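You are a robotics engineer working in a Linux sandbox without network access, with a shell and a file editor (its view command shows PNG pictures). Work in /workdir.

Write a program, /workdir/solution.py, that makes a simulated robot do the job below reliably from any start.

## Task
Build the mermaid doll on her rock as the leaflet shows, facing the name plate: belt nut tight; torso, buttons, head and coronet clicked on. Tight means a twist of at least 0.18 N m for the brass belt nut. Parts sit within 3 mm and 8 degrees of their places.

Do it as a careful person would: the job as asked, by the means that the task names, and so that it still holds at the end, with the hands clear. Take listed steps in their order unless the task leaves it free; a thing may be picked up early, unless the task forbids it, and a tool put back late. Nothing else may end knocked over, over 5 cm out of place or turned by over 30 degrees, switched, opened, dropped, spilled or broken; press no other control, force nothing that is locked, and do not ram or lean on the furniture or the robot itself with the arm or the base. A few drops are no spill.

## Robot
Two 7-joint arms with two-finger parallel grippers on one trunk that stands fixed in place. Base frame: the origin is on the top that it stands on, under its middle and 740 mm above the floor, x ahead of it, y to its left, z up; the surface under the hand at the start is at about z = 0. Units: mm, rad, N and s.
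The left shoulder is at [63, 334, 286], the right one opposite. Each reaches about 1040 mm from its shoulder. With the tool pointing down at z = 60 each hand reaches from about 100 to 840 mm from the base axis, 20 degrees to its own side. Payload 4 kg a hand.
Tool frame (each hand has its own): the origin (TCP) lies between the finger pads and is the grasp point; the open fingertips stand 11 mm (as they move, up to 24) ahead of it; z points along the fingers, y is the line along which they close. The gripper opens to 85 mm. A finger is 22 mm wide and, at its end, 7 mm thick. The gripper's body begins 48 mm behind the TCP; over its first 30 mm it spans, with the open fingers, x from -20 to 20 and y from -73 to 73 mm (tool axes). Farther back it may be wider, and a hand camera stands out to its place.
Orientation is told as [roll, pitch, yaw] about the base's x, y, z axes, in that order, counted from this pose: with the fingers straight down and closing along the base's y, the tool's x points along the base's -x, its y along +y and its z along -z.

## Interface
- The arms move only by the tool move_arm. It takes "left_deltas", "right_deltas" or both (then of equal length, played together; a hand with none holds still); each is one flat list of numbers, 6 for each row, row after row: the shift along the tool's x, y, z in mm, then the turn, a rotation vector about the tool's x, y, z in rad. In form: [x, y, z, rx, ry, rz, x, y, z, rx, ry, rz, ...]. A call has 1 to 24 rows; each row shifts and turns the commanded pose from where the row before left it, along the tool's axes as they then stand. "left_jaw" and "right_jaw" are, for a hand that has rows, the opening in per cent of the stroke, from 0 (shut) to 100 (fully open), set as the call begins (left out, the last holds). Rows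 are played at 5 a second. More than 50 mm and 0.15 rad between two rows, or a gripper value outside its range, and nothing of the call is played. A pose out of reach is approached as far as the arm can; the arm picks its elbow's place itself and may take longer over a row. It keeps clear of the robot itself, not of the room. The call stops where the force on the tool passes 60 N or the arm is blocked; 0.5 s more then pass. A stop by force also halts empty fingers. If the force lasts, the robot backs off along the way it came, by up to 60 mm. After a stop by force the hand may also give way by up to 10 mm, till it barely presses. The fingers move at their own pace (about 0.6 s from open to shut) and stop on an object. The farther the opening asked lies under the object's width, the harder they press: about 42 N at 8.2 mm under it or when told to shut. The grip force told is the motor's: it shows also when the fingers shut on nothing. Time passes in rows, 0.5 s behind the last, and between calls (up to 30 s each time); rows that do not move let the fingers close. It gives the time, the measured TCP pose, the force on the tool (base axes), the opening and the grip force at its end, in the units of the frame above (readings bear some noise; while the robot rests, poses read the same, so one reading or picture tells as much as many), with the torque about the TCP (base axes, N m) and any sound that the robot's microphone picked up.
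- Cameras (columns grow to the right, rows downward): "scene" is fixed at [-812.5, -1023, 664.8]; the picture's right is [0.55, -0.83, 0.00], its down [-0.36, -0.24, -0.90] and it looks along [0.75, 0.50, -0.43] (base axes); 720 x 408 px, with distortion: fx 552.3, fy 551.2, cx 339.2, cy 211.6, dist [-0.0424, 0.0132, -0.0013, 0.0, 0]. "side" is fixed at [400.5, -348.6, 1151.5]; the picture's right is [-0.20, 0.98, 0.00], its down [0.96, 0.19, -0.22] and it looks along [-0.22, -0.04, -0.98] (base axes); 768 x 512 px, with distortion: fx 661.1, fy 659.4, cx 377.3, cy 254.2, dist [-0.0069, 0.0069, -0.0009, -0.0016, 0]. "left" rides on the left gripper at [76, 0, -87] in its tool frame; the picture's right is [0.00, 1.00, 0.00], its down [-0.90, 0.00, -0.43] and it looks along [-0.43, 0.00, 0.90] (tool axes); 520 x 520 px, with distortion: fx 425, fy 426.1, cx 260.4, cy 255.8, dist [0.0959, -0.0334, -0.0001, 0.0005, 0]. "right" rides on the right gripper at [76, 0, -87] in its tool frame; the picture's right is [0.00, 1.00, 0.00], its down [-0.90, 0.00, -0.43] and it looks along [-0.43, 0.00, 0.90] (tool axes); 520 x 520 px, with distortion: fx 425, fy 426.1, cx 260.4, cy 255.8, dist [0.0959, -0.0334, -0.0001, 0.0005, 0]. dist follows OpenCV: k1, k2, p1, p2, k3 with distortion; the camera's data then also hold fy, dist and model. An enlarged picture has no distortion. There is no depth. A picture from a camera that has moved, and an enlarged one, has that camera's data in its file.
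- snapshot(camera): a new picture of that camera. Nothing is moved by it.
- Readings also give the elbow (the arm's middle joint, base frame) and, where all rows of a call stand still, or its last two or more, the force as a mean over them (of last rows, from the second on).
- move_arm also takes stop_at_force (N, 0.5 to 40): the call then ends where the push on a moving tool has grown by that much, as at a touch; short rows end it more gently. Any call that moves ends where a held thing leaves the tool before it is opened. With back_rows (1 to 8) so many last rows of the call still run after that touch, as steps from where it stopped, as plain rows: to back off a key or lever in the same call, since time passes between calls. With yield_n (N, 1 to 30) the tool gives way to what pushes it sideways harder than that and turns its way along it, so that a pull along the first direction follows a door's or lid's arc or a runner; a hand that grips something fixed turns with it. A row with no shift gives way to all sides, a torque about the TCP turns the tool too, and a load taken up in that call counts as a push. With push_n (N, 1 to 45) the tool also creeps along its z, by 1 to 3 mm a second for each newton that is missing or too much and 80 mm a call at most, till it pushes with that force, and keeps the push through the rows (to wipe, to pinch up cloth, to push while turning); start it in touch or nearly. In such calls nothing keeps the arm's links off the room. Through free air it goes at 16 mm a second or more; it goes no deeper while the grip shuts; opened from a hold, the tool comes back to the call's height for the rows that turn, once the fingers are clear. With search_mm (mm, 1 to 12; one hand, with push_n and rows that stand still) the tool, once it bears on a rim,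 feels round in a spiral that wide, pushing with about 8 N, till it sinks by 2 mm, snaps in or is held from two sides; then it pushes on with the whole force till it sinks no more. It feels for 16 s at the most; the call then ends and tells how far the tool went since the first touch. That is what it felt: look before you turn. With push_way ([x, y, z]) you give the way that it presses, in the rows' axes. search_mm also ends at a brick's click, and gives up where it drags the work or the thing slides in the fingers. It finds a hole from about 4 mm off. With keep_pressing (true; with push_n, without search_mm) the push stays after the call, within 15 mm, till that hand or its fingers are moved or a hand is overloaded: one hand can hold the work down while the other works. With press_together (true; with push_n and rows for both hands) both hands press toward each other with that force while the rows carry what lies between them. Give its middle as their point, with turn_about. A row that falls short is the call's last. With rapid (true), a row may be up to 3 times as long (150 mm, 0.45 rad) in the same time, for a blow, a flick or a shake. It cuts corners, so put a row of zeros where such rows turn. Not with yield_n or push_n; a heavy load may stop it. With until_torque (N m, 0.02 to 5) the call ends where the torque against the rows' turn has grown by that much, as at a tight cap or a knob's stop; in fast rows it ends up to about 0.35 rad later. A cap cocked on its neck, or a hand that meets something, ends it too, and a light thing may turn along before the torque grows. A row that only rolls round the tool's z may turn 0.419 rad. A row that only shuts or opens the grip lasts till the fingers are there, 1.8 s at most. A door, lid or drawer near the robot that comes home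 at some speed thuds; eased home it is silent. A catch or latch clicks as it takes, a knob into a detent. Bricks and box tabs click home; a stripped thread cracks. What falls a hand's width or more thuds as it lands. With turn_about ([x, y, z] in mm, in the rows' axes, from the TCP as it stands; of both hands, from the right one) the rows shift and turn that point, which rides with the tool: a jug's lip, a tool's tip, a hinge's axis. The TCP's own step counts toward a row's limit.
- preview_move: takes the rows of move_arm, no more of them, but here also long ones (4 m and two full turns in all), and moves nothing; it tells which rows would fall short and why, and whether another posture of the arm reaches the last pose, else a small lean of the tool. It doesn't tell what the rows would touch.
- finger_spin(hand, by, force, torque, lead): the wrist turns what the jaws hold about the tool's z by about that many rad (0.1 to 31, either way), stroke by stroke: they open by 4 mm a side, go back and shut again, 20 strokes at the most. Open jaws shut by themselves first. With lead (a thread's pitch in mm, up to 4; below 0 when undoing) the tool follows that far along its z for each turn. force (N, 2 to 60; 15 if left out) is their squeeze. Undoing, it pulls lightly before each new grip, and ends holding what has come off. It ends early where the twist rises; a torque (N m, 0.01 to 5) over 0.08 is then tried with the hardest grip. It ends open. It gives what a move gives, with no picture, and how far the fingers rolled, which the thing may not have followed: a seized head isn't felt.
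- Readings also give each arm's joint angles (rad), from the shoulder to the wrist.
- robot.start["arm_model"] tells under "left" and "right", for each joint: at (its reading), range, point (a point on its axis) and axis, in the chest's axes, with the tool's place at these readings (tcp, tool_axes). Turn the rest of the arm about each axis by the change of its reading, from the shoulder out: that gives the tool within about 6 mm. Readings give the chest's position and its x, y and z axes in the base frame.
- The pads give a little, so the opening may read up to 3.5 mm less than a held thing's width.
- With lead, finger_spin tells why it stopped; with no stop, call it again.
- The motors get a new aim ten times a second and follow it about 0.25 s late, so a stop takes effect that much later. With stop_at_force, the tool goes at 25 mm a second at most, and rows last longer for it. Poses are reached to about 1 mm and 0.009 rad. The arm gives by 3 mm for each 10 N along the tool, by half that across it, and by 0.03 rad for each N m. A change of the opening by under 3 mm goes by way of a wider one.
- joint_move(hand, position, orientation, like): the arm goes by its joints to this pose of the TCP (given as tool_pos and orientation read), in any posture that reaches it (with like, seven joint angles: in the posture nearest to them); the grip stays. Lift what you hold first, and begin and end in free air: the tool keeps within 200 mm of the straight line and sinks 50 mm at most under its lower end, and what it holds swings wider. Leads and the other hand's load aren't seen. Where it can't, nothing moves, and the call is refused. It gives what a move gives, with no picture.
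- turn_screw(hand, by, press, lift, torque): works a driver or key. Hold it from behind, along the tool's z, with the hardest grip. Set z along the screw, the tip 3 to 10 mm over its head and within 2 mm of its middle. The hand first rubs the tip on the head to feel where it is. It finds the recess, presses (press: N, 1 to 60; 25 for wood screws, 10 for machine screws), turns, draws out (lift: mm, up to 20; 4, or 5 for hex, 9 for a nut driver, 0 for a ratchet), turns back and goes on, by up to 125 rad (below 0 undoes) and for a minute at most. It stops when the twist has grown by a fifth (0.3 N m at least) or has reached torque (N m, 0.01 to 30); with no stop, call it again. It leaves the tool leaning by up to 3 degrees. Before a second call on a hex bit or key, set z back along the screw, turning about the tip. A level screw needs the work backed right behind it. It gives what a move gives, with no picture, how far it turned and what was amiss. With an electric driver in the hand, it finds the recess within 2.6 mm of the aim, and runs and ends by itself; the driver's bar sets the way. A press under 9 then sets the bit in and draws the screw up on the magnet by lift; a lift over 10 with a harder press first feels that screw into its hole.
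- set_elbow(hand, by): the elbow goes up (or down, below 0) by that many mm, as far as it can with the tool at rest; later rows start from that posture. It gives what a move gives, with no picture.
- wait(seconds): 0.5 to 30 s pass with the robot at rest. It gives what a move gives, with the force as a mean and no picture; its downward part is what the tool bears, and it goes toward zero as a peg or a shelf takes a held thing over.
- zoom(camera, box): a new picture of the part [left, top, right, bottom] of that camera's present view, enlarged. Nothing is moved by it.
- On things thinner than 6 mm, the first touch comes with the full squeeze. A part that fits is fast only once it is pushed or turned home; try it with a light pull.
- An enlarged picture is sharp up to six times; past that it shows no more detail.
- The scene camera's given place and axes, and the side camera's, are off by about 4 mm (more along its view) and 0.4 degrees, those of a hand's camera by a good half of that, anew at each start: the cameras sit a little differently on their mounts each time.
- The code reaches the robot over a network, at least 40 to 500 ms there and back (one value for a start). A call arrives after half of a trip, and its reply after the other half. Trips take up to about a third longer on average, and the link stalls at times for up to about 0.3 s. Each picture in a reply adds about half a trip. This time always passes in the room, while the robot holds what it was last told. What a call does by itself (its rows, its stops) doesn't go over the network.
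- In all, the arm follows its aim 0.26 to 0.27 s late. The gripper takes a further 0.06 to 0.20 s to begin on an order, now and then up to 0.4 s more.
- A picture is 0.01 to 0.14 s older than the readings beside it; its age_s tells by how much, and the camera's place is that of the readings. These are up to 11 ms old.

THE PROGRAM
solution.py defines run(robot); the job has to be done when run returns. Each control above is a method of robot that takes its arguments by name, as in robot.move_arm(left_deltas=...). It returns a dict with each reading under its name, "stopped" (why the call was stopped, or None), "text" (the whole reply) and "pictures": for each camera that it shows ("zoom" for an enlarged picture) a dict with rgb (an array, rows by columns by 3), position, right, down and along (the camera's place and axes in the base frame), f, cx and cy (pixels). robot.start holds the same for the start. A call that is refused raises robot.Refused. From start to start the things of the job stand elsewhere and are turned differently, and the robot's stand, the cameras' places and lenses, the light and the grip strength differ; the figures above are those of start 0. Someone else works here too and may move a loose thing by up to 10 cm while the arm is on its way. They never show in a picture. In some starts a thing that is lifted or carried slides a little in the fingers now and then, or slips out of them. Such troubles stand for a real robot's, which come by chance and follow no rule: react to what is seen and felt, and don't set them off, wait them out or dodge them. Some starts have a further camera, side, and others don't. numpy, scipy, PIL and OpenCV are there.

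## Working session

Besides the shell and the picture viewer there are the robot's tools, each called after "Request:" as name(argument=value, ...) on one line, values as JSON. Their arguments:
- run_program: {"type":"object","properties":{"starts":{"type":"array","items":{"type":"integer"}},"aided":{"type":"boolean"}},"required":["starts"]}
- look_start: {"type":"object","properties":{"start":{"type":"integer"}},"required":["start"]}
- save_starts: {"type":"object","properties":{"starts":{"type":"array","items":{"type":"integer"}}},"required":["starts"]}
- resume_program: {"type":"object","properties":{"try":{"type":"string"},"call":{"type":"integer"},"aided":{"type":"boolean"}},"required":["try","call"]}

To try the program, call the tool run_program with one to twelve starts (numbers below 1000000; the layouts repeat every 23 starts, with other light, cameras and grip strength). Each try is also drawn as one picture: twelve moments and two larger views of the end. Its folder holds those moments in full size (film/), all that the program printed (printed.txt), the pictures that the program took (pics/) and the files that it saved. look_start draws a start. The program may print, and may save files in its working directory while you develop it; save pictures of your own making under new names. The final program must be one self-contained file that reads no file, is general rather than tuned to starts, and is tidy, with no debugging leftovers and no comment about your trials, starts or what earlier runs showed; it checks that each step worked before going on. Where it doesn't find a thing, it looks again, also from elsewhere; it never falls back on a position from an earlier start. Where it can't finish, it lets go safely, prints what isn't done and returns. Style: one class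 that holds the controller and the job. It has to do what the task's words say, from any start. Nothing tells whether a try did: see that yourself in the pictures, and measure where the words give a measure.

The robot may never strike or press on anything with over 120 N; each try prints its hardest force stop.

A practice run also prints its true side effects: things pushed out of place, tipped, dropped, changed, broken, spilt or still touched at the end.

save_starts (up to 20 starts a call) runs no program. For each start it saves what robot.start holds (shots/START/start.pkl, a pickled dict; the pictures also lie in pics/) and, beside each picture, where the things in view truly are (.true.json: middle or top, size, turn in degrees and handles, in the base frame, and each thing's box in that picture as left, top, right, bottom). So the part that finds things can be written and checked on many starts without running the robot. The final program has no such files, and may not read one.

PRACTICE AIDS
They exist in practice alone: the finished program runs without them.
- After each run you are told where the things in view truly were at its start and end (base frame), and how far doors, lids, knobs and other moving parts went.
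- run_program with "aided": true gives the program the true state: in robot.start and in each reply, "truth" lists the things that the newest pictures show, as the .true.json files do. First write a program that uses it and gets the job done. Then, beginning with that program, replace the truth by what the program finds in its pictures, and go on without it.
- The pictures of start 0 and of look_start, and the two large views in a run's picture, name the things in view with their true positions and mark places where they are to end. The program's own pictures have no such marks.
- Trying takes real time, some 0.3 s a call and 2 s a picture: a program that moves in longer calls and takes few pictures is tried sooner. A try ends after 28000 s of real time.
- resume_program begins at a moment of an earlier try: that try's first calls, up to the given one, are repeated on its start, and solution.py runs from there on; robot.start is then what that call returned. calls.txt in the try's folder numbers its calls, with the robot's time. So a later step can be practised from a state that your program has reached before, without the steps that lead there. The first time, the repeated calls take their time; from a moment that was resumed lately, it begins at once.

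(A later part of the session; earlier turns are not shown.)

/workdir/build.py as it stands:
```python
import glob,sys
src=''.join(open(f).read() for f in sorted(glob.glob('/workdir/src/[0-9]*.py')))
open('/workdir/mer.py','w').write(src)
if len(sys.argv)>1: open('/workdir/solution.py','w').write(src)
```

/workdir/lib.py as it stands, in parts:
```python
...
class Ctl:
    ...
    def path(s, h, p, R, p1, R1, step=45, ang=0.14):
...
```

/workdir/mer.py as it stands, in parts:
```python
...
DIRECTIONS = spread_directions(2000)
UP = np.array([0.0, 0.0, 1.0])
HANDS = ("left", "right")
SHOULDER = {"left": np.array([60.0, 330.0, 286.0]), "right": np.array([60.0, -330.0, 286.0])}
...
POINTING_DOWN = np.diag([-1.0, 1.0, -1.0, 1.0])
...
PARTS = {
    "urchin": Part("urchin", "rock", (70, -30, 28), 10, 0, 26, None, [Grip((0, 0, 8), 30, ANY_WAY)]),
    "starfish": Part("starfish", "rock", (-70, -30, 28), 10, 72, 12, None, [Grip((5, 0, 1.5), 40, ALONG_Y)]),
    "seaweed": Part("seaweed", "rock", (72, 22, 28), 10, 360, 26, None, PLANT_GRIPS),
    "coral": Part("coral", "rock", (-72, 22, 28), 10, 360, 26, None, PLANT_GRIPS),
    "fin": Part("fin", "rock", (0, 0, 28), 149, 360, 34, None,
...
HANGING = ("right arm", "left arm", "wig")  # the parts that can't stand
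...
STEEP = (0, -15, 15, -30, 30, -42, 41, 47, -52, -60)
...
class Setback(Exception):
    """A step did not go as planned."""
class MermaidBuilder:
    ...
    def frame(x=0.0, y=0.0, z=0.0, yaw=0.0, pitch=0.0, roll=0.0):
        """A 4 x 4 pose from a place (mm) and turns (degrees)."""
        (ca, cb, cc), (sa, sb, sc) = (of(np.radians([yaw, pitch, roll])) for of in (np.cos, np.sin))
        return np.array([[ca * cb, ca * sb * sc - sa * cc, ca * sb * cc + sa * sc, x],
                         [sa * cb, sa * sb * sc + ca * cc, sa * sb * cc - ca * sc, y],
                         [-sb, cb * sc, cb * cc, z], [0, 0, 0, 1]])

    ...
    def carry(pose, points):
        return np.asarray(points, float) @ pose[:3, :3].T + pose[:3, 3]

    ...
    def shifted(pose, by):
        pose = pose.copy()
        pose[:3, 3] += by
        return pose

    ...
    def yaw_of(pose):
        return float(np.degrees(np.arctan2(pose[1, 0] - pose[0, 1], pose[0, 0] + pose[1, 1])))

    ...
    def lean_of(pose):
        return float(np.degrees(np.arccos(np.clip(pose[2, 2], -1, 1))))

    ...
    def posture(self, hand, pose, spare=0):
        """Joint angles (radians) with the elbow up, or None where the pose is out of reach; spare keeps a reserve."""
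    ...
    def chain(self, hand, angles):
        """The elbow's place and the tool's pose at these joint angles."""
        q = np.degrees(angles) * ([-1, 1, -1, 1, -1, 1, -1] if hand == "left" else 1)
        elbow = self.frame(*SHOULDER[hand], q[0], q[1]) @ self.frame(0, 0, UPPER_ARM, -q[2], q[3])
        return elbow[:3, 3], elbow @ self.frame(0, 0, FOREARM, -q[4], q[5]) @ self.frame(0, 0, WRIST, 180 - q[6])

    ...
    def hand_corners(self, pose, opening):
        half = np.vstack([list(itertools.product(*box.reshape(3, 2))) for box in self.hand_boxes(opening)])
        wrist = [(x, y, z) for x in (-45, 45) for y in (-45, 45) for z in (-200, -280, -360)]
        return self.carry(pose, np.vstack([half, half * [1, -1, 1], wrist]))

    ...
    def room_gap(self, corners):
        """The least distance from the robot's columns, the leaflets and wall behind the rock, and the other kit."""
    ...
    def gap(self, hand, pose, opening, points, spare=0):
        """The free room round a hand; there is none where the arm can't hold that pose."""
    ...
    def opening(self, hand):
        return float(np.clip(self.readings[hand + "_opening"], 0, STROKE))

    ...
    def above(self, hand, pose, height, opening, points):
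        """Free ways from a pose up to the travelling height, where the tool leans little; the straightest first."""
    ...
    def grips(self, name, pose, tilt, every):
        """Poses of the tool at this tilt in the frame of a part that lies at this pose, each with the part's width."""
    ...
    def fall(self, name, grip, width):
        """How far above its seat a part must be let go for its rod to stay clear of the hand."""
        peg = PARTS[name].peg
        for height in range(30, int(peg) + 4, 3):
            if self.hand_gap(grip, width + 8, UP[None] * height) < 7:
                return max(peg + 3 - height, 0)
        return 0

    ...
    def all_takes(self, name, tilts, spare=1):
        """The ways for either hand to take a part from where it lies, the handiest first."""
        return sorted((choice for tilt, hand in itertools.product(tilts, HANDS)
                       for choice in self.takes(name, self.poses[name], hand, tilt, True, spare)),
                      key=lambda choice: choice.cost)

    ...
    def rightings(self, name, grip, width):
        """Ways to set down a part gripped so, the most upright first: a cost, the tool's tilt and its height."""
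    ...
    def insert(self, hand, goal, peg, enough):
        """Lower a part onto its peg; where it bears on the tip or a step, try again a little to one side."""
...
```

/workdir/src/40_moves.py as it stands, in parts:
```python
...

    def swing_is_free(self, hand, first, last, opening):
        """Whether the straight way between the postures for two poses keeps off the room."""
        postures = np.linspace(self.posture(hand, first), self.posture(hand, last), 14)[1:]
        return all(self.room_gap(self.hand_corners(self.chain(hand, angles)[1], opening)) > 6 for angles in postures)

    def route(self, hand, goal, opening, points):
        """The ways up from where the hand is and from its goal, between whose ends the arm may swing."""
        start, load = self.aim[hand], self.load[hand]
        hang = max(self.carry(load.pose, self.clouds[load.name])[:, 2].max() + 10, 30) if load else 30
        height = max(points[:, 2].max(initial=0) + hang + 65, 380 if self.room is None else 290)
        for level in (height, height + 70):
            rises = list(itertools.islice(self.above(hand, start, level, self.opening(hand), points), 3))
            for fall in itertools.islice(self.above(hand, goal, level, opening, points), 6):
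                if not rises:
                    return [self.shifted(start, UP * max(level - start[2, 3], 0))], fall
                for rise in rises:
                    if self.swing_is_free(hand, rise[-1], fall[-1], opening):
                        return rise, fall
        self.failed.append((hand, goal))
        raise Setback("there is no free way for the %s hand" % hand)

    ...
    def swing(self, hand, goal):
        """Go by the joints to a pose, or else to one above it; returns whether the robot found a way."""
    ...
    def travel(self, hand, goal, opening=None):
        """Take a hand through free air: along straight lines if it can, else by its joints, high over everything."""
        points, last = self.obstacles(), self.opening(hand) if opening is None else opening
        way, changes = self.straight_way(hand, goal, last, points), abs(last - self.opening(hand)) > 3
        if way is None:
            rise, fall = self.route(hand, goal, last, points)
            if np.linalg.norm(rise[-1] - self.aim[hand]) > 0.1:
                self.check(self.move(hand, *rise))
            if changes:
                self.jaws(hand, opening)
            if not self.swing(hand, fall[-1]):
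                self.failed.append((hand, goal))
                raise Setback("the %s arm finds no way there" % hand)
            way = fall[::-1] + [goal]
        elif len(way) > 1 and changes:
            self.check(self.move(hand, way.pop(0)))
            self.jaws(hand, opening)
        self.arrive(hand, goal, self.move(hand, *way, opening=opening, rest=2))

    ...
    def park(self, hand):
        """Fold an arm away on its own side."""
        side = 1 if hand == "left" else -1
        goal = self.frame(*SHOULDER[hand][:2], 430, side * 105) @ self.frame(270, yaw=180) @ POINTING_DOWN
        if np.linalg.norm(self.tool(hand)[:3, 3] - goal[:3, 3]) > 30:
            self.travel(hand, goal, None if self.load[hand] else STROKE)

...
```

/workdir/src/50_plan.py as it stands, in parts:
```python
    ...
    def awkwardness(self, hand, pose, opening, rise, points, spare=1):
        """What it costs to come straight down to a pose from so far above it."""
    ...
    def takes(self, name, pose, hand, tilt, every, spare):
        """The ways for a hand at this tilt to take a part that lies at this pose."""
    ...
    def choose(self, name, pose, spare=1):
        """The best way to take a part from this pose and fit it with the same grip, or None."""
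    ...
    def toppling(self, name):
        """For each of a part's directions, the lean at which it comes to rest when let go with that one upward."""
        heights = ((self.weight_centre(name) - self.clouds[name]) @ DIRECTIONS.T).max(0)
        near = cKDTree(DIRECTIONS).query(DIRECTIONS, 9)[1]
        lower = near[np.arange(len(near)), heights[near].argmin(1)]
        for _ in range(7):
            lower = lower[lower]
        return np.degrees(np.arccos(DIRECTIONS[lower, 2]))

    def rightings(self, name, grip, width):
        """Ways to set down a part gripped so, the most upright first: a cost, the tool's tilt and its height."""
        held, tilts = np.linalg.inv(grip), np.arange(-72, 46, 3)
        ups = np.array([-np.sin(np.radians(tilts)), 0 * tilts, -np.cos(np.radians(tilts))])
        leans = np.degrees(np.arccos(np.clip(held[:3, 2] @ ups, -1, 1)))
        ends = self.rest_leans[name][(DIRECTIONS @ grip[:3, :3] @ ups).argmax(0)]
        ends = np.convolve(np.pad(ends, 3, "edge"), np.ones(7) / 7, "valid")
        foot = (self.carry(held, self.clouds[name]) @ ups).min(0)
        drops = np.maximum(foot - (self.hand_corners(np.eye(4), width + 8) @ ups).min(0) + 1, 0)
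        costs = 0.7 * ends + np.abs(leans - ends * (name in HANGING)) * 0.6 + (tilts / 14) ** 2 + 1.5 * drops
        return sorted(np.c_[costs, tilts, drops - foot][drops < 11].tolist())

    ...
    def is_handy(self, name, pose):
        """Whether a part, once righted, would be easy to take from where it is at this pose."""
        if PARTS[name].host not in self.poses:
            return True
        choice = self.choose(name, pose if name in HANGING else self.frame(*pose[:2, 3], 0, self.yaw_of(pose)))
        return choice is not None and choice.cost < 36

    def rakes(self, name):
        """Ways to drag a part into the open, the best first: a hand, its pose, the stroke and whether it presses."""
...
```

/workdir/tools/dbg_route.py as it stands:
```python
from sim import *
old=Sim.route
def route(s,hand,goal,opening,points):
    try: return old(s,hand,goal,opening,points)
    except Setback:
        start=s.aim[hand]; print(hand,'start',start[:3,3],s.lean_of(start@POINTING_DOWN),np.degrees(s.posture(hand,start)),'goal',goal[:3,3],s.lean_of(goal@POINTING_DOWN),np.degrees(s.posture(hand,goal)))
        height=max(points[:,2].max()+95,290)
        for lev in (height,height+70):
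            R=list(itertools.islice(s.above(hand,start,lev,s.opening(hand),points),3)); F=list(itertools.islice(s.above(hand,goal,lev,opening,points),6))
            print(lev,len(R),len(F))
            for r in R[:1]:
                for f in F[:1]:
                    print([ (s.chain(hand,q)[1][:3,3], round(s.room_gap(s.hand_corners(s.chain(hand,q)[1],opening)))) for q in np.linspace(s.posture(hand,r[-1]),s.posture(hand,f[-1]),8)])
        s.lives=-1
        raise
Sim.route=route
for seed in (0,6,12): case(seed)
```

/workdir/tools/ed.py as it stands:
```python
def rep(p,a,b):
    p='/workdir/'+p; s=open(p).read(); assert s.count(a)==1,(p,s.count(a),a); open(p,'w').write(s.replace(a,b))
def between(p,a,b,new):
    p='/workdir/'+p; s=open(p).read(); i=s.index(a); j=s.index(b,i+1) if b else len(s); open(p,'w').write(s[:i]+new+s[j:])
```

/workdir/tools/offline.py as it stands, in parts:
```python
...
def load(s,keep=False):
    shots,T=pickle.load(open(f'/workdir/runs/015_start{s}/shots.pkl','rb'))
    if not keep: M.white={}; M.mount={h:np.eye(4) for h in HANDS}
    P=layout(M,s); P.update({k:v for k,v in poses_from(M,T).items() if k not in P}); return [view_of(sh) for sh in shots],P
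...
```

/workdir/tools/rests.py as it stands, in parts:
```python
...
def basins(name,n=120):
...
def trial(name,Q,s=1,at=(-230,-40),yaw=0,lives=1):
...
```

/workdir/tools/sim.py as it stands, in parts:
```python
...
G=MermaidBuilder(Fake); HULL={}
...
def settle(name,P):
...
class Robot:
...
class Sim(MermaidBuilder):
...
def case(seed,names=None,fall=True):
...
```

```bash
cd /workdir; cp -r src src_ctx9; python3 - <<'E'
import sys; sys.path.insert(0,'tools')
from ed import *
p='src/40_moves.py'
between(p,'    def swing_is_free(','    def route(','''    def folded(self, hand, heading):
        """The tool's pose with the arm folded up high and swung round to this heading."""
        return self.frame(*SHOULDER[hand][:2], 430, heading) @ self.frame(270, yaw=180) @ POINTING_DOWN

    def swings(self, hand, first, last, opening):
        """Poses by way of which the joints take a hand from one pose to another, clear of the room, or None."""
        folds = [self.folded(hand, np.degrees(self.posture(hand, pose)[0]) * (-1 if hand == "left" else 1))
                 for pose in (first, last)]
        for between in ([], folds[:1], folds[1:], folds):
            ends, way = [self.posture(hand, pose) for pose in (first, *between, last)], []
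            for start, end in zip(ends, ends[1:]):
                poses = np.array([self.chain(hand, angles)[1] for angles in np.linspace(start, end, 13)])
                if any(self.room_gap(self.hand_corners(pose, opening)) < 6 for pose in poses[1:]):
                    break
                bulge = np.linalg.norm((poses - np.linspace(poses[0], poses[-1], 13))[:, :3, 3], axis=1).max()
                way += [poses[6], poses[-1]][bulge < 180:]
            else:
                return way[:-1] + [last]
        return None

''')
rep(p,'''"""The ways up from where the hand is and from its goal, between whose ends the arm may swing."""''','''"""The way up from where the hand is, the swings of the arm that follow, and the way down to a goal."""''')
rep(p,'''                if not rises:
                    return [self.shifted(start, UP * max(level - start[2, 3], 0))], fall
                for rise in rises:
                    if self.swing_is_free(hand, rise[-1], fall[-1], opening):
                        return rise, fall
''','''                if not rises:
                    return [self.shifted(start, UP * max(level - start[2, 3], 0))], fall[-1:], fall[::-1]
                for rise in rises:
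                    swings = self.swings(hand, rise[-1], fall[-1], opening)
                    if swings:
                        return rise, swings, fall[::-1]
''')
rep(p,'rise, fall = self.route(','rise, swings, fall = self.route(')
rep(p,'if not self.swing(hand, fall[-1]):','if not [self.swing(hand, pose) for pose in swings][-1]:')
rep(p,'way = fall[::-1] + [goal]','way = fall + [goal]')
rep(p,'''        side = 1 if hand == "left" else -1
        goal = self.frame(*SHOULDER[hand][:2], 430, side * 105) @ self.frame(270, yaw=180) @ POINTING_DOWN
''','''        goal = self.folded(hand, 105 if hand == "left" else -105)
''')
rep(p,'way += [poses[6], poses[-1]][bulge < 180:]','way += [poses[-1]] if bulge < 180 else [poses[6], poses[-1]]')
E
python3 build.py; timeout 500 python3 tools/sim.py '0,6,' x | cut -c1-250
cat > tools/dbg_arm.py <<'E'
from rests import *
name='right arm'; M=G
for share,Q in basins(name,200):
    print(share,'lean %.0f'%M.lean_of(Q),'up',Q[2,:3]*10)
    rows=[]
    for tilt in STEEP:
        for grip,w in M.grips(name,Q,tilt,True):
            r=M.rightings(name,grip,w)
            lean=M.lean_of(grip@POINTING_DOWN)
            rows.append((lean,tilt,w,r[0] if r else None,grip))
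    rows.sort(key=lambda r:r[0])
    print('  n',len(rows),'least leans',[(round(r[0]),r[1],r[2]) for r in rows[:5]])
    good=[]
    for lean,tilt,w,r,grip in rows:
        for c,t,h in M.rightings(name,grip,w):
            P=M.frame(0,0,h,0,-t)@POINTING_DOWN@np.linalg.inv(grip); S=None
            end=M.rest_leans[name][(DIRECTIONS@P[2,:3]).argmax()]
            if end<70: good.append((round(c),tilt,w,t,round(M.lean_of(P)),round(end)))
    print('  to 60:',sorted(good)[:5],' best', sorted((round(r[3][0]),r[1],r[2],r[3][1]) for r in rows if r[3])[:2])
E
timeout 500 python3 tools/dbg_arm.py | cut -c1-250
```

```text
ok   0 L19 urchin table gap 2 at [-240.  170.] | . <87> fril:L0/2 slid L-15/10 set . <0> R12/16 put12 |  17s
ok   6 L10 blue tail table gap 2 at [-137.   97.] | . <180> R-42/22 set . <71> R-30/17 set . <0> R-12/12 put12 |  21s
50 lean 60 up [-7. -5.  5.]
  n 43 least leans [(1, -60, 14), (8, -52, 11), (10, -52, 14), (13, 47, 11), (14, 47, 14)]
  to 60: [(42, 0, 11, -3.0, 57, 59), (42, 0, 11, 0.0, 60, 59), (42, 0, 11, 0.0, 60, 59), (42, 0, 11, 3.0, 57, 59), (42, 0, 14, -3.0, 57, 59)]  best [(42, 0, 11, 0.0), (42, 0, 11, 0.0)]
47 lean 96 up [10.  2. -1.]
  n 90 least leans [(36, -60, 16.4), (36, -60, 19), (36, -60, 16.4), (44, -52, 16.4), (44, -52, 19)]
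  to 60: [(75, -60, 16.4, 27.0, 9, 59), (77, -60, 16.4, 30.0, 6, 59), (77, -60, 16.4, 30.0, 6, 59), (77, -60, 19, 30.0, 6, 59), (78, -52, 16.4, 36.0, 8, 59)]  best [(67, 0, 11, 0.0), (67, 0, 11, 0.0)]
1 lean 84 up [  0. -10.   1.]
  n 18 least leans [(37, 47, 14), (42, -42, 14), (43, 41, 11), (54, -30, 11), (54, 30, 11)]
  to 60: [(42, -30, 11, -6.0, 60, 59), (42, -30, 11, -3.0, 57, 59), (42, -15, 11, 9.0, 60, 59), (42, 15, 11, -9.0, 60, 59), (42, 30, 11, 3.0, 57, 59)]  best [(42, -30, 11, -6.0), (42, -15, 11, 9.0)]
1 lean 107 up [-6.  7. -3.]
  n 38 least leans [(47, -60, 14), (48, -60, 11), (55, -52, 14), (55, -52, 11), (60, 47, 14)]
  to 60: [(41, -52, 11, -3.0, 58, 59), (41, -52, 14, -3.0, 58, 59), (42, -60, 11, -12.0, 59, 59), (42, -60, 14, -12.0, 59, 59), (42, -42, 11, 6.0, 59, 59)]  best [(41, -52, 11, -3.0), (41, -52, 14, -3.0)]
0 lean 88 up [ 5. -9.  0.]
  n 8 least leans [(58, -30, 11), (58, 30, 11), (73, -15, 11), (73, 15, 11), (88, 0, 14)]
  to 60: [(41, -30, 11, 0.0, 58, 59), (41, 30, 11, 0.0, 58, 59), (43, -30, 11, 3.0, 55, 59), (43, -15, 11, 15.0, 58, 59), (43, 15, 11, -15.0, 58, 59)]  best [(41, -30, 11, 0.0), (41, 30, 11, 0.0)]
```

```bash
cd /workdir; python3 - <<'E'
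import sys; sys.path.insert(0,'tools')
from ed import *
p='src/50_plan.py'
rep(p,'''        costs = 0.7 * ends + np.abs(leans - ends * (name in HANGING)) * 0.6 + (tilts / 14) ** 2 + 1.5 * drops
''','''        costs = 1.9 * ends + 0.3 * np.abs(leans - ends) if name in HANGING else 0.7 * ends + 0.6 * leans
        costs += (tilts / 14) ** 2 + 1.5 * drops
''')
rep(p,'''        if PARTS[name].host not in self.poses:
            return True
        choice = self.choose(name, pose if name in HANGING else self.frame(*pose[:2, 3], 0, self.yaw_of(pose)))
        return choice is not None and choice.cost < 36''','''        if PARTS[name].host not in self.poses or name in HANGING and not 45 < self.lean_of(pose) < 70:
            return True
        choice = self.choose(name, pose if name in HANGING else self.frame(*pose[:2, 3], 0, self.yaw_of(pose)))
        return choice is not None and choice.cost < (70 if name in HANGING else 36)''')
E
python3 build.py; (timeout 560 python3 tools/rests.py 1 "right arm" wig | cut -c1-220 > /tmp/a.txt &) ; timeout 560 python3 tools/rests.py 0 "left arm" head | cut -c1-220; cat /tmp/a.txt
```

```text
left arm 46% lean 60 up [ 7. -5.  5.] ok   L0/13 set <60> R47/43 put14 |  15s
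left arm 45% lean 97 up [-10.   2.  -1.] ok   R41/27 set <96> R15/18 set <96> R15/19 set <96> R30/24 set <96> R15/19 set <96> R-42/259 put54 | HIT torso@insert>lower:-3 40s
left arm 5% lean 88 up [-5. -9.  0.] ok   L-15/18 set <60> L0/13 set <60> R41/42 put20 |  24s
head 12% lean 85 up [5. 9. 1.] ok   L15/14 set <0> R-12/30 put12 |  7s
head 11% lean 85 up [-5.  8.  1.] ok   R30/16 set R0/5 put0 |  7s
head 9% lean 85 up [ 8. -6.  1.] ok   L15/23 set <0> R12/18 put12 |  9s
head 9% lean 85 up [  1. -10.   1.] ok   R30/29 set R0/8 put0 |  6s
head 8% lean 85 up [-8. -5.  1.] ok   R47/29 set R0/8 put0 |  6s
head 7% lean 85 up [ -2. -10.   1.] ok   L0/5 set <85> L-30/20 set <0> R12/16 put12 |  13s
head 6% lean 85 up [-10.  -1.   1.] ok   R47/29 set R0/7 put0 |  7s
head 6% lean 85 up [8. 5. 1.] ok   L0/13 set <85> R47/29 set R0/15 put0 |  13s
head 6% lean 85 up [-5. -9.  1.] ok   L-42/20 set R12/22 put12 |  8s
head 5% lean 85 up [10.  1.  1.] ok   R41/29 set R0/5 put0 |  6s
head 3% lean 85 up [10. -2.  1.] ok   R41/30 set R0/5 put0 |  7s
head 3% lean 95 up [-10.   2.  -1.] ok   L30/31 set R-12/28 put12 |  10s
head 3% lean 85 up [-8.  5.  1.] ok   L15/27 set <0> R-12/29 put12 |  11s
head 2% lean 85 up [ 4. -9.  1.] ok   R41/29 set R0/6 put0 |  8s
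right arm 53% lean 60 up [-7. -5.  5.] ok   R-42/43 put19 |  4s
right arm 42% lean 96 up [10.  2. -1.] ok   L30/24 set <60> L41/64 put19 |  9s
wig 69% lean 112 up [-1. -9. -4.] ok   L47/21 set <35> L0/15 put35 |  8s
wig 15% lean 61 up [0. 9. 5.] ok   R-15/27 put46 |  3s
wig 10% lean 35 up [-0.  6.  8.] ok   R0/22 put35 |  3s
wig 5% lean 176 up [  0.  -1. -10.] ok   L47/21 set <61> L-30/34 put31 |  9s
```

```bash
cd /workdir; cat > tools/dbg_arm.py <<'E'
from rests import *
name='left arm'; M=G
share,Q=basins(name,120)[1]
old=Sim.choose_place
def cp(s,hand):
    n,held,w=s.load[hand]; r=s.rightings(n,np.linalg.inv(held),w); t=old(s,hand); P=t@held
    print('rightings',np.round(r[:3]).tolist(),'chosen tilt %.0f lean %.0f'%(np.degrees(np.arcsin(-t[2,0])),s.lean_of(P)),'up',P[2,:3]*10,'model end',s.rest_leans[n][(DIRECTIONS@P[2,:3]).argmax()],'settle',s.lean_of(settle(n,P)))
    s.k=getattr(s,'k',0)+1
    if s.k>2: raise Setback('x')
    return t
Sim.choose_place=cp
print(trial(name,Q,0,yaw=37*share)[1])
E
timeout 500 python3 tools/dbg_arm.py | cut -c1-250
```

```text
rightings [[129.0, -33.0, 81.0], [131.0, -36.0, 80.0], [133.0, -39.0, 80.0]] chosen tilt -33 lean 23 up [-4.  1.  9.] model end 59.10275449422574 settle 95.70574983723378
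rightings [[142.0, -60.0, 73.0], [145.0, -63.0, 72.0], [148.0, -66.0, 71.0]] chosen tilt -60 lean 21 up [-4.  0.  9.] model end 59.10275449422574 settle 95.99312380378994
rightings [[142.0, -60.0, 50.0], [145.0, -63.0, 49.0], [148.0, -66.0, 48.0]] chosen tilt -60 lean 21 up [-4.  1.  9.] model end 59.10275449422574 settle 95.8300877178815
FAIL R41/27 set <96> R15/18 set <96> R15/19 x |  20s
```

```bash
cd /workdir; python3 - <<'E'
import sys; sys.path.insert(0,'tools')
from ed import *
p='src/50_plan.py'
rep(p,'''        near = cKDTree(DIRECTIONS).query(DIRECTIONS, 9)[1]
        lower = near[np.arange(len(near)), heights[near].argmin(1)]
''','''        near = cKDTree(DIRECTIONS).query(DIRECTIONS, 60 if name in HANGING else 19)[1]
        lower = near[np.arange(len(near)), heights[near[:, :9]].argmin(1)]
''')
rep(p,'''        return np.degrees(np.arccos(DIRECTIONS[lower, 2]))''','''        return np.degrees(np.arccos(DIRECTIONS[lower, 2]))[near].mean(1)''')
rep(p,'''        ends = np.convolve(np.pad(ends, 3, "edge"), np.ones(7) / 7, "valid")
''','')
rep(p,'''"""For each of a part's directions, the lean at which it comes to rest when let go with that one upward."""''','''"""For each of a part's directions, the likely lean at which it comes to rest if let go with that one up."""''')
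E
python3 build.py; (timeout 400 python3 tools/rests.py 1 arm wig coral fin torso| cut -c1-170 > /tmp/a.txt &) ; timeout 400 python3 tools/rests.py 0 "left arm" blue nut button urchin star seaweed frill coronet| cut -c1-170; sleep 20; cat /tmp/a.txt
```

```text
urchin 25% lean 180 up [  0.  -0. -10.] ok   R47/21 set <0> R12/15 put12 |  12s
urchin 16% lean 106 up [-10.   1.  -3.] ok   L0/5 set <0> R24/20 put24 |  8s
urchin 15% lean 87 up [-5. -9.  1.] ok   R47/21 set <0> R12/15 put12 |  13s
starfish 40% lean 180 up [  0.   0. -10.] ok   R47/21 set <0> R0/2 set L-12/15 put12 |  37s
starfish 10% lean 141 up [-5.  4. -8.] ok   R47/24 set <0> L-12/16 put12 |  9s
seaweed 41% lean 95 up [ -2. -10.  -1.] ok   L-60/27 set <0> R12/26 put12 |  9s
seaweed 26% lean 95 up [-6.  8. -1.] ok   R47/21 set <0> R0/19 put0 |  12s
seaweed 20% lean 96 up [ 9.  4. -1.] ok   R41/22 set <0> R0/15 put0 |  11s
seaweed 3% lean 93 up [-5. -9. -0.] ok   L15/16 set <0> R12/23 put12 |  11s
blue tail 54% lean 71 up [ 1. -9.  3.] ok   R41/19 set R-12/14 put12 |  14s
blue tail 27% lean 180 up [  0.  -0. -10.] ok   L-60/26 set <71> L0/5 set <0> L-26/17 put26 |  23s
frill 49% lean 180 up [  0.  -0. -10.] ok   R47/21 set <0> R0/9 put0 |  13s
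frill 3% lean 85 up [ 8. -5.  1.] ok   R41/20 set <0> R0/9 put0 |  10s
nut 31% lean 180 up [  0.  -0. -10.] ok   R47/23 set <0> R0/8 put0 |  10s
nut 28% lean 90 up [-5. -9.  0.] ok   R30/17 set <0> R0/8 put0 |  10s
left arm 46% lean 60 up [ 7. -5.  5.] ok   L0/13 set <60> R47/43 put14 |  17s
left arm 45% lean 97 up [-10.   2.  -1.] ok   R47/29 set <60> R0/10 set <60> R-42/56 put18 |  24s
left arm 5% lean 88 up [-5. -9.  0.] ok   L-15/18 set <60> L0/13 set <60> R41/44 put19 |  18s
right but 45% lean 89 up [  1. -10.   0.] ok   L-60/27 set <0> R12/18 put12 |  8s
right but 29% lean 180 up [  0.  -0. -10.] ok   R47/24 set <89> R0/2 set <0> R0/7 put0 |  12s
left butt 45% lean 89 up [  1. -10.   0.] ok   L-60/27 set <0> R12/18 put12 |  8s
left butt 29% lean 180 up [  0.  -0. -10.] ok   R47/24 set <89> R0/2 set <0> R0/6 put0 |  12s
coronet 42% lean 83 up [9. 4. 1.] ok   R41/22 set <0> R0/4 put0 |  7s
coronet 25% lean 83 up [  1. -10.   1.] ok   R47/21 set R0/4 put0 |  5s
coronet 13% lean 180 up [ -0.   0. -10.] ok   L-60/26 set <83> L0/5 set <0> R12/15 put12 |  18s
coral 25% lean 94 up [10. -0. -1.] FAIL R0/7 set <94> R-15/12 set <94> R-30/16 set <94> R-30/16 set <94> R-30/16 set <94> R-30/16 set there is no free grip on the c |  27
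coral 25% lean 94 up [-5.  8. -1.] ok   R-42/20 set <0> R12/17 put12 |  10s
coral 15% lean 89 up [ -0. -10.   0.] ok   L47/21 set <0> L12/18 put12 |  9s
coral 14% lean 89 up [-9. -5.  0.] ok   R30/20 set <0> R-12/19 put12 |  10s
coral 5% lean 88 up [-4. -9.  0.] ok   L47/25 set <0> L12/21 put12 |  8s
coral 2% lean 87 up [6. 8. 0.] ok   R0/7 set <0> L24/21 put24 |  7s
coral 2% lean 87 up [ 3. -9.  0.] ok   L41/22 set <0> L12/17 put12 |  8s
coral 2% lean 87 up [-10.   1.   1.] ok   L47/27 set <0> L12/18 put12 |  10s
coral 2% lean 88 up [ 8. -6.  0.] ok   R-30/17 set <0> R-12/17 put12 |  9s
fin 45% lean 177 up [ -0.   0. -10.] ok   R-60/34 set <0> L34/26 put34 |  13s
torso 48% lean 87 up [  1. -10.   1.] ok   R30/30 set <0> L12/18 put12 |  8s
torso 25% lean 98 up [-0. 10. -1.] ok   R30/36 set L0/13 put0 |  7s
torso 16% lean 83 up [ 0. 10.  1.] ok   R0/14 set <0> L0/10 put0 |  7s
torso 5% lean 63 up [-9. -0.  5.] ok   R-30/16 set R0/6 put0 |  7s
right arm 53% lean 60 up [-7. -5.  5.] ok   R-42/43 put19 |  5s
right arm 42% lean 96 up [10.  2. -1.] ok   L47/31 set <60> L41/73 put19 |  12s
left arm 46% lean 60 up [ 7. -5.  5.] ok   R0/13 set <60> L41/44 put19 |  16s
left arm 45% lean 97 up [-10.   2.  -1.] ok   L47/29 set <60> R41/49 put19 |  9s
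left arm 5% lean 88 up [-5. -9.  0.] ok   R0/16 set <60> R0/13 set <60> L41/44 put19 |  21s
wig 69% lean 112 up [-1. -9. -4.] ok   L47/21 set <35> L0/16 put35 |  9s
wig 15% lean 61 up [0. 9. 5.] ok   R-15/27 put46 |  4s
wig 10% lean 35 up [-0.  6.  8.] ok   R0/22 put35 |  3s
wig 5% lean 176 up [  0.  -1. -10.] ok   L47/21 set <61> L0/5 set <35> L0/17 put35 |  18s
```

```bash
cd /workdir; cat > tools/dbg_arm.py <<'E'
from rests import *
name='coral'; M=G
share,Q=[b for b in basins(name,120) if b[1][2,0]>0.95][0]
old=Sim.choose_place
def cp(s,hand):
    n,held,w=s.load[hand]; r=s.rightings(n,np.linalg.inv(held),w); t=old(s,hand); P=t@held
    print('rightings',np.round(r[:3]).tolist(),'chosen tilt %.0f lean %.0f'%(np.degrees(np.arcsin(-t[2,0])),s.lean_of(P)),'up',P[2,:3]*10,'model end',s.rest_leans[n][(DIRECTIONS@P[2,:3]).argmax()],'settle',s.lean_of(settle(n,P)))
    s.k=getattr(s,'k',0)+1
    if s.k>1: raise Setback('x')
    return t
Sim.choose_place=cp
print(trial(name,Q,1,yaw=37*share)[1])
for tilt in STEEP:
    print(tilt,[(round(M.lean_of(g@POINTING_DOWN)),w,np.round(M.rightings(name,g,w)[:1]).tolist()) for g,w in M.grips(name,Q,tilt,True)])
E
timeout 500 python3 tools/dbg_arm.py | cut -c1-250
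```

```text
rightings [[94.0, -69.0, 24.0], [100.0, -66.0, 21.0], [109.0, -48.0, 25.0]] chosen tilt -69 lean 25 up [ 4. -0.  9.] model end 59.9541255843289 settle 94.0559215450298
rightings [[115.0, -54.0, 24.0], [116.0, -51.0, 25.0], [116.0, -57.0, 23.0]] chosen tilt -54 lean 55 up [ 8. -0.  6.] model end 93.87040801131097 settle 94.07078921197886
FAIL R0/7 set <94> R-15/12 x |  6s
0 [(94, 21, [[94.0, -69.0, 24.0]]), (94, 21, [[109.0, 45.0, 26.0]]), (94, 20.5, [[87.0, -69.0, 24.0]]), (94, 20.5, [[106.0, 45.0, 27.0]])]
-15 [(109, 21, [[116.0, -54.0, 24.0]]), (79, 21, [[100.0, 36.0, 27.0]]), (109, 20.5, [[114.0, -60.0, 25.0]]), (79, 20.5, [[97.0, 45.0, 27.0]])]
15 [(79, 21, [[47.0, -66.0, 21.0]]), (109, 21, [[116.0, 45.0, 26.0]]), (79, 20.5, [[40.0, -66.0, 21.0]]), (109, 20.5, [[115.0, 45.0, 27.0]])]
-30 [(124, 21, [[123.0, -60.0, 23.0]]), (64, 21, [[58.0, 45.0, 26.0]]), (124, 20.5, [[123.0, -60.0, 26.0]]), (64, 20.5, [[50.0, 45.0, 26.0]])]
30 [(64, 21, [[33.0, -54.0, 24.0]]), (124, 21, [[124.0, 45.0, 26.0]]), (64, 20.5, [[25.0, -54.0, 24.0]]), (124, 20.5, [[124.0, 45.0, 27.0]])]
-42 [(136, 21, [[130.0, -60.0, 24.0]]), (52, 21, [[26.0, 42.0, 26.0]]), (136, 20.5, [[130.0, -60.0, 25.0]]), (52, 20.5, [[18.0, 42.0, 26.0]])]
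41 [(53, 21, [[27.0, -45.0, 26.0]]), (135, 21, [[130.0, 45.0, 26.0]]), (53, 20.5, [[19.0, -45.0, 26.0]]), (135, 20.5, [[130.0, 45.0, 26.0]])]
47 [(47, 21, [[24.0, -39.0, 26.0]]), (141, 21, [[134.0, 45.0, 28.0]]), (47, 20.5, [[16.0, -39.0, 27.0]]), (141, 20.5, [[134.0, 45.0, 27.0]])]
-52 [(146, 21, [[136.0, -60.0, 23.0]]), (42, 21, [[20.0, 33.0, 27.0]]), (146, 20.5, [[136.0, -60.0, 24.0]]), (42, 20.5, [[13.0, 33.0, 27.0]])]
-60 [(154, 21, [[141.0, -60.0, 23.0]]), (34, 21, [[14.0, 24.0, 27.0]]), (154, 20.5, [[141.0, -60.0, 23.0]]), (34, 20.5, [[8.0, 33.0, 27.0]])]
```

```bash
cd /workdir; cat > tools/dbg_arm.py <<'E'
from rests import *
name='coral'; M=G
share,Q=[b for b in basins(name,120) if b[1][2,0]>0.95][0]
old=Sim.move_out
def cp(s,name,spare):
    P=s.poses[name]; print('at',s.carry(np.linalg.inv(s.room),P[:3,3]),P[:3,3],'axis',P[:3,2]*10)
    print(sorted((round(c.cost+s.rightings(name,c.grip,c.width)[0][0]),c.hand[0],round(np.degrees(np.arcsin(-(P@c.grip)[2,0]))),round(s.lean_of(c.grip@POINTING_DOWN))) for c in s.all_takes(name,STEEP,spare))[:8])
    s.k=getattr(s,'k',0)+1
    if s.k>2: raise Setback('x')
    return old(s,name,spare)
Sim.move_out=cp
print(trial(name,Q,1,yaw=37*share)[1])
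E
timeout 500 python3 tools/dbg_arm.py | cut -c1-250
```

```text
at [-230.  -40.   11.] [275. 334.  11.] axis [-8.  5. -1.]
[(101, 'r', 0, 94), (103, 'r', 0, 94), (116, 'r', 0, 94), (121, 'r', 0, 94), (126, 'r', -15, 109), (129, 'r', 15, 109), (130, 'l', 15, 109), (132, 'r', -15, 109)]
at [-276. -128.   11.] [196. 394.  11.] axis [-7.  7. -1.]
[(128, 'r', -15, 109), (131, 'r', 15, 109), (135, 'r', -15, 109), (138, 'r', -30, 124), (139, 'r', 15, 109), (142, 'r', 30, 124), (146, 'r', -30, 124), (149, 'r', -42, 136)]
at [-281.  -83.   11.] [241. 392.  11.] axis [-8.  7. -1.]
[(138, 'r', -30, 124), (141, 'l', 30, 124), (142, 'r', 30, 124), (146, 'r', -30, 124), (149, 'l', 41, 135), (149, 'r', -42, 136), (150, 'l', 30, 124), (150, 'r', 30, 124)]
FAIL R0/7 set <94> R-15/12 set <94> x |  9s
```

```bash
cd /workdir; python3 - <<'E'
import sys; sys.path.insert(0,'tools')
from ed import *
p='src/50_plan.py'
between(p,'''        for _, tilt, height in self.rightings(name, np.linalg.inv(held), width):''','''    def rakes(''','''        for _, tilt, height in self.rightings(name, np.linalg.inv(held), width):
            found, tools = [], []
            for spot in spots:
                near = points[np.abs(points - spot)[:, :2].max(1) < 330]
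                for turn in range(0, 360, 20):
                    tool = self.frame(*spot[:2], height, turn, -tilt) @ POINTING_DOWN
                    cost = self.awkwardness(hand, tool, width + 8, 44, near) + 0.02 * np.linalg.norm(spot - now)
                    found += [(cost, len(found), tool)] * bool(cost < np.inf)
            for _, _, tool in sorted(found):
                if (len(tools) < 15 and all(np.linalg.norm((tool - other) * [80, 80, 80, 1]) > 90 for other in tools)
                        and self.awkwardness(hand, tool @ back, width + 8, 70, points) < np.inf):
                    if self.is_handy(name, tool @ held):
                        return tool
                    tools.append(tool)
            if tools:
                return tools[0]
        raise Setback("there is no free place for the %s" % name)

    def is_handy(self, name, pose):
        """Whether a part that is let go at this pose would then be easy to fit or, if it stays tipped, to right."""
        lean, rest = self.lean_of(pose), self.rest_leans[name][(DIRECTIONS @ pose[2, :3]).argmax()]
        if PARTS[name].host not in self.poses or name in HANGING and not 45 < lean < 70:
            return True
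        if rest > 30 and name not in HANGING:
            return any(self.lean_of(choice.grip @ POINTING_DOWN) < max(lean - 25, 42)
                       for hand, tilt in itertools.product(HANDS, (-42, 41))
                       for choice in self.takes(name, pose, hand, tilt, True, 1))
        choice = self.choose(name, pose if name in HANGING else self.frame(*pose[:2, 3], 0, self.yaw_of(pose)))
        return choice is not None and choice.cost < (70 if name in HANGING else 36)

''')
E
python3 build.py; (timeout 560 python3 tools/sim.py 100 130 | cut -c1-200 > /tmp/a.txt &) ; timeout 200 python3 tools/rests.py 1 coral | cut -c1-170 | head -3;  timeout 360 python3 tools/sim.py 200 220 | cut -c1-200; sleep 5; cat /tmp/a.txt
```

```text
coral 25% lean 94 up [10. -0. -1.] ok   R0/7 set <94> R-42/22 set <0> R12/19 put12 |  14s
coral 25% lean 94 up [-5.  8. -1.] ok   R-42/20 set <0> R12/17 put12 |  7s
coral 15% lean 89 up [ -0. -10.   0.] ok   L47/21 set <0> L12/18 put12 |  7s
ok   200 L0 urchin rock gap 14 at [13. 29.] | . <0> R24/18 put24 |  3s
ok   201 L6 starfish table gap 39 at [-198.  -86.] | . <180> R30/22 set . <0> R0/9 put0 |  7s
ok   202 L4 seaweed table gap 51 at [-219.  -10.] | . <95> R15/13 set . <0> L0/20 put0 |  9s
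ok   203 L7 coral table gap 2 at [-166.  -67.] | . <87> fin:R0/15 slid R-42/20 set . <0> R-12/19 put12 |  18s
ok   204 L17 fin rock gap 15 at [-67.  60.] | . <177> R15/26 set . <0> R34/27 put34 |  13s
ok   205 L12 purple ta table gap 25 at [-294.   19.] | . <180> L30/17 set . <73> L0/6 set . <0> L0/9 put0 |  18s
ok   206 L12 blue tail table gap 2 at [-94.  78.] | . <180> L30/22 set . <71> L0/6 set . <0> L0/8 put0 |  20s
FAIL 207 L2 teal tail table gap 47 at [-169.  -28.] | . <71> L0/21 set . <0> L-26/17 !there is no free way for the left hand. !there is no free way for the left hand. !there is no free way for the lef
ok   208 L20 green tai rock gap 26 at [28. 68.] | . <180> R47/27 set . <0> R12/14 put12 |  14s
ok   209 L16 frill table gap 9 at [-253.  187.] | . <180> L47/27 set . <0> L0/4 put0 |  12s
ok   210 L6 nut table gap 44 at [-168.   20.] | . <180> L47/21 set . <0> L0/4 put0 |  12s
ok   211 L3 torso tray gap 17 at [180. -21.] | . <98> L15/34 set . <0> L0/6 put0 |  9s
ok   212 L0 right arm tray gap 38 at [166.  44.] | . <96> R0/11 set . <97> R30/24 set . <60> R0/13 set . <60> R-52/54 put10 |  31s
ok   213 L4 left arm rock gap 2 at [22. 20.] | . <60> L30/29 set . <60> L47/45 put14 | LOADHIT blue tail section@move_out>lift:-2 LOADHIT teal tail section@move_out>lift:-6 LOADHIT green tail section@
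ok   214 L0 right but rock gap 3 at [78. -3.] | . <89> RAKE . <89> R41/24 set . <0> R0/13 put0 |  19s
ok   215 L19 left butt tray gap 11 at [236. -25.] | . <0> L0/10 put0 |  4s
```

```bash
cd /workdir; sed -i 's/^for seed in (0,6,12): case(seed)/for seed in map(int,sys.argv[1:]): case(seed)/' tools/dbg_route.py; timeout 200 python3 tools/dbg_route.py 207 2>&1 | cut -c1-420; cat /tmp/a.txt
```

```text
left start [ 201. -278.  104.] 25.999999999999996 [ 71.  41.  -0.  93. -29.  25.  52.] goal [ 209. -458.  278.] 25.99999999999998 [ 75.  61.  -0.  16. -10.  79.  23.]
290 3 0
360 3 0
FAIL 207 L2 teal tail table gap 47 at [-169.  -28.] | . <71> L0/21 set . <0> L-26/17 !there is no free way for the left hand. |  14s
ok   100 L17 urchin table gap 25 at [-120.  103.] | . <0> L0/7 put0 |  4s
ok   101 L7 starfish table gap 19 at [-229.   19.] | . <180> R41/41 set . <0> R0/7 put0 |  7s
ok   102 L10 seaweed table gap 29 at [-159.   -4.] | . <91> R15/17 set . <0> R0/18 put0 |  9s
ok   103 L12 coral table gap 24 at [-191.  -44.] | . <88> L30/16 set . <0> R24/20 put24 |  9s
ok   104 L16 fin rock gap 21 at [-17.  82.] | . <177> L47/23 set . <0> R34/27 put34 |  13s
ok   105 L6 purple ta rock gap 2 at [-55.  -4.] | . <126> L0/202 set . <72> L0/6 set . <0> L0/9 put0 |  16s
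ok   106 L12 blue tail table gap 24 at [-179.  170.] | . <0> L0/8 put0 |  3s
FAIL 107 L2 teal tail table gap 2 at [-142.   30.] | . <71> gree:L0/5 slid gree:L-12/6 slid gree:L-12/6 slid L0/204 set . <0> L-26/16 !there is no free way for the left hand. !there is no free way for
ok   108 L0 green tai table gap 60 at [-203.   60.] | . <180> R47/22 set . <0> R-12/13 put12 |  14s
ok   109 L12 frill table gap 2 at [-116.   67.] | . <0> L0/7 put0 |  3s
ok   110 L13 nut table gap 60 at [-265.   72.] | . <90> R-30/19 set . <0> L0/4 put0 |  9s
ok   111 L10 torso tray gap 14 at [120.  57.] | . <82> L15/71 set L0/8 put0 |  9s
ok   112 L4 right arm tray gap 27 at [173.   6.] | . <60> L-15/20 set . <60> R41/41 put20 |  23s
ok   113 L6 left arm tray gap 2 at [244.  87.] | . <60> L41/64 put20 |  7s
ok   114 L3 right but tray gap 41 at [  99. -104.] | . <89> L0/7 set . <0> R12/20 put12 |  14s
ok   115 L14 left butt rock gap 2 at [ 92. -22.] | . <89> RAKE . <89> L41/20 set . <0> L0/10 put0 |  32s
ok   116 L5 necklace rock gap 2 at [47. 17.] | . . . <180> L-60/54 set . <0> L0/8 put0 | HIT seaweed@grasp>grasp:-3 HIT seaweed@move_out>lift:-3 27s
ok   117 L3 head tray gap 41 at [151. -24.] | . <85> L0/11 !there is no free way for the left hand. !there is no free way for the left hand. set !the head can't be fitted with this grip. . <0> L0/12 p
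ok   118 L8 wig tray gap 56 at [225.  26.] | . <113> R15/12 set . <112> R47/27 set . <35> R0/17 put35 |  15s
ok   119 L9 coronet rock gap 2 at [74. -1.] | . <180> R-52/88 set . <83> L-15/7 set . <0> L0/4 put0 | HIT seaweed@move_out>lift:-3 54s
ok   120 L7 urchin table gap 40 at [-360.  203.] | . <0> L0/6 put0 |  3s
ok   121 L6 starfish table gap 17 at [-172.  -81.] | . <0> R0/9 put0 |  3s
ok   122 L19 seaweed table gap 10 at [-257. -117.] | . <95> cora:L34/27 slid cora:R-26/17 slid L41/46 set . <95> L41/29 set . <0> L0/15 put0 | ROOM@park>travel:-3 UNREACH@park>travel:0 ROOM@travel>swi
ok   123 L0 coral table gap 39 at [-211. -165.] | . <94> L-60/55 set . <94> R47/22 set . <0> R24/28 put24 | ROOM@travel>swing:-2 9s
ok   124 L20 fin rock gap 2 at [-32. -60.] | . <0> RAKE . <0> RAKE . <0> R47/26 set R34/36 put34 | ROOM@go_and_see>travel:-5 ROOM@travel>swing:-5 69s
ok   125 L10 purple ta table gap 2 at [-121.  -13.] | . <72> gree:L0/3 slid gree:R0/5 slid gree:R0/4 slid L-60/201 set R0/8 put0 |  21s
ok   126 L6 blue tail rock gap 2 at [-39.  15.] | . <180> L15/27 set . <71> L-42/21 set L0/9 put0 |  10s
FAIL 127 L11 teal tail table gap 3 at [-233.   84.] | . <180> L47/26 !there is no free way for the left hand. !there is no free way for the left hand. !there is no free way for the left hand. !there i
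ok   128 L16 green tai table gap 60 at [-186.   98.] | . <77> R-30/17 set L0/8 put0 |  4s
ok   129 L12 frill table gap 60 at [-178.  112.] | . <0> L0/4 put0 |  1s
```

```bash
cd /workdir; cat > tools/dbg_route.py <<'E'
from sim import *
old=Sim.route
def route(s,hand,goal,opening,points):
    try: return old(s,hand,goal,opening,points)
    except Setback:
        who=[f.name for f in traceback.extract_stack(limit=6)][:-1]
        start=s.aim[hand]; print(who[-3:],hand,'start',start[:3,3],round(s.lean_of(start@POINTING_DOWN)),np.degrees(s.posture(hand,start)),'goal',goal[:3,3],round(s.lean_of(goal@POINTING_DOWN)),np.degrees(s.posture(hand,goal)),'gap',s.gap(hand,goal,opening,points),s.room_gap(s.hand_corners(goal,opening)))
        height=max(points[:,2].max()+95,290)
        for lev in (height,height+70):
            R=list(itertools.islice(s.above(hand,start,lev,s.opening(hand),points),3)); F=list(itertools.islice(s.above(hand,goal,lev,opening,points),6))
            print(lev,len(R),len(F),[(r[-1][:3,3],np.degrees(s.posture(hand,r[-1]))) for r in R[:1]+F[:1]])
        s.lives=-1
        raise
Sim.route=route
oldf=Robot.flag
def flag(s,t,v=0):
    n=len(s.flags); oldf(s,t,v)
    if len(s.flags)>n: print('FLAG',t,[(h,s.cmd[h][:3,3],round(G.lean_of(s.cmd[h]@POINTING_DOWN)),np.degrees(s.q[h])) for h in HANDS if h==s.m.hand])
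Robot.flag=flag
for seed in map(int,sys.argv[1:]): case(seed)
E
(timeout 200 python3 tools/dbg_route.py 122 123 2>&1 | cut -c1-330 > /tmp/a.txt &); timeout 200 python3 tools/dbg_route.py 207 117 127 2>&1 | cut -c1-330; sleep 15; cat /tmp/a.txt
```

```text
['put', 'put', 'travel'] left start [ 201. -278.  104.] 26 [ 71.  41.  -0.  93. -29.  25.  52.] goal [ 209. -458.  278.] 26 [ 75.  61.  -0.  16. -10.  79.  23.] gap 30.0 41.832013406418085
290 3 0 [(array([ 201., -278.,  290.]), array([ 71.,  28.,  -0.,  78., -15.,  51.,  35.]))]
360 3 0 [(array([ 201., -278.,  360.]), array([ 71.,  27.,  -0.,  68., -13.,  63.,  32.]))]
FAIL 207 L2 teal tail table gap 47 at [-169.  -28.] | . <71> L0/21 set . <0> L-26/17 !there is no free way for the left hand. |  14s
['set_down', 'set_down', 'travel'] left start [221. -66. 116.] 0 [ 68.  30.  -0. 106.  -0.  44.  49.] goal [376. 268.  75.] 72 [ -49.   66.   -0.  138.  -80.   66. -155.] gap 30.0 58.97546223608633
334.1 3 0 [(array([221., -66., 334.]), array([68., 16., -0., 82., -0., 81., 49.]))]
404.1 3 0 [(array([221., -66., 404.]), array([68., 16., -0., 70., -0., 94., 49.]))]
FAIL 117 L3 head tray gap 41 at [151. -24.] | . <85> L0/11 !there is no free way for the left hand. |  35s
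['set_down', 'set_down', 'travel'] left start [403. 326.  97.] 47 [-24.  48.  -0.  97. -28.  76. -21.] goal [343. 374.  74.] 72 [ -76.   68.   -0.  141.  -75.   62. -151.] gap 30.0 39.85385765379942
290 3 0 [(array([403., 326., 290.]), array([-20.,  23.,  -0.,  91., -23.,  93., -38.]))]
360 3 0 [(array([403., 326., 360.]), array([-20.,  20.,  -0.,  82., -23., 104., -42.]))]
FAIL 127 L11 teal tail table gap 3 at [-233.   84.] | . <180> L47/26 !there is no free way for the left hand. |  21s
FLAG ROOM [('right', array([142., 436.,  97.]), 26, array([ 75.,  66.,   0.,  39., -24.,  62.,  66.]))]
FLAG UNREACH [('right', array([142., 436., 251.]), 26, array([ 75.,  63.,   0.,  25., -22.,  78.,  59.]))]
FLAG ROOM [('right', array([142., 436., 290.]), 26, array([ 75.,  63.,   0.,  25., -22.,  78.,  59.]))]
FLAG wide [('right', array([142., 436., 290.]), 26, array([ 75.,  63.,   0.,  25., -22.,  78.,  59.]))]
ok   122 L19 seaweed table gap 10 at [-257. -117.] | . <95> cora:L34/27 slid cora:R-26/17 slid L41/46 set . <95> L41/29 set . <0> L0/15 put0 | ROOM@park>travel:-3 UNREACH@park>travel:0 ROOM@travel>swing:-11 wide@travel>swing:603 27s
FLAG ROOM [('left', array([  20., -179.,  290.]), 35, array([ 110.,   44.,   -0.,   53.,   27.,  105., -128.]))]
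ok   123 L0 coral table gap 39 at [-211. -165.] | . <94> L-60/55 set . <94> R47/22 set . <0> R24/28 put24 | ROOM@travel>swing:-2 13s
```

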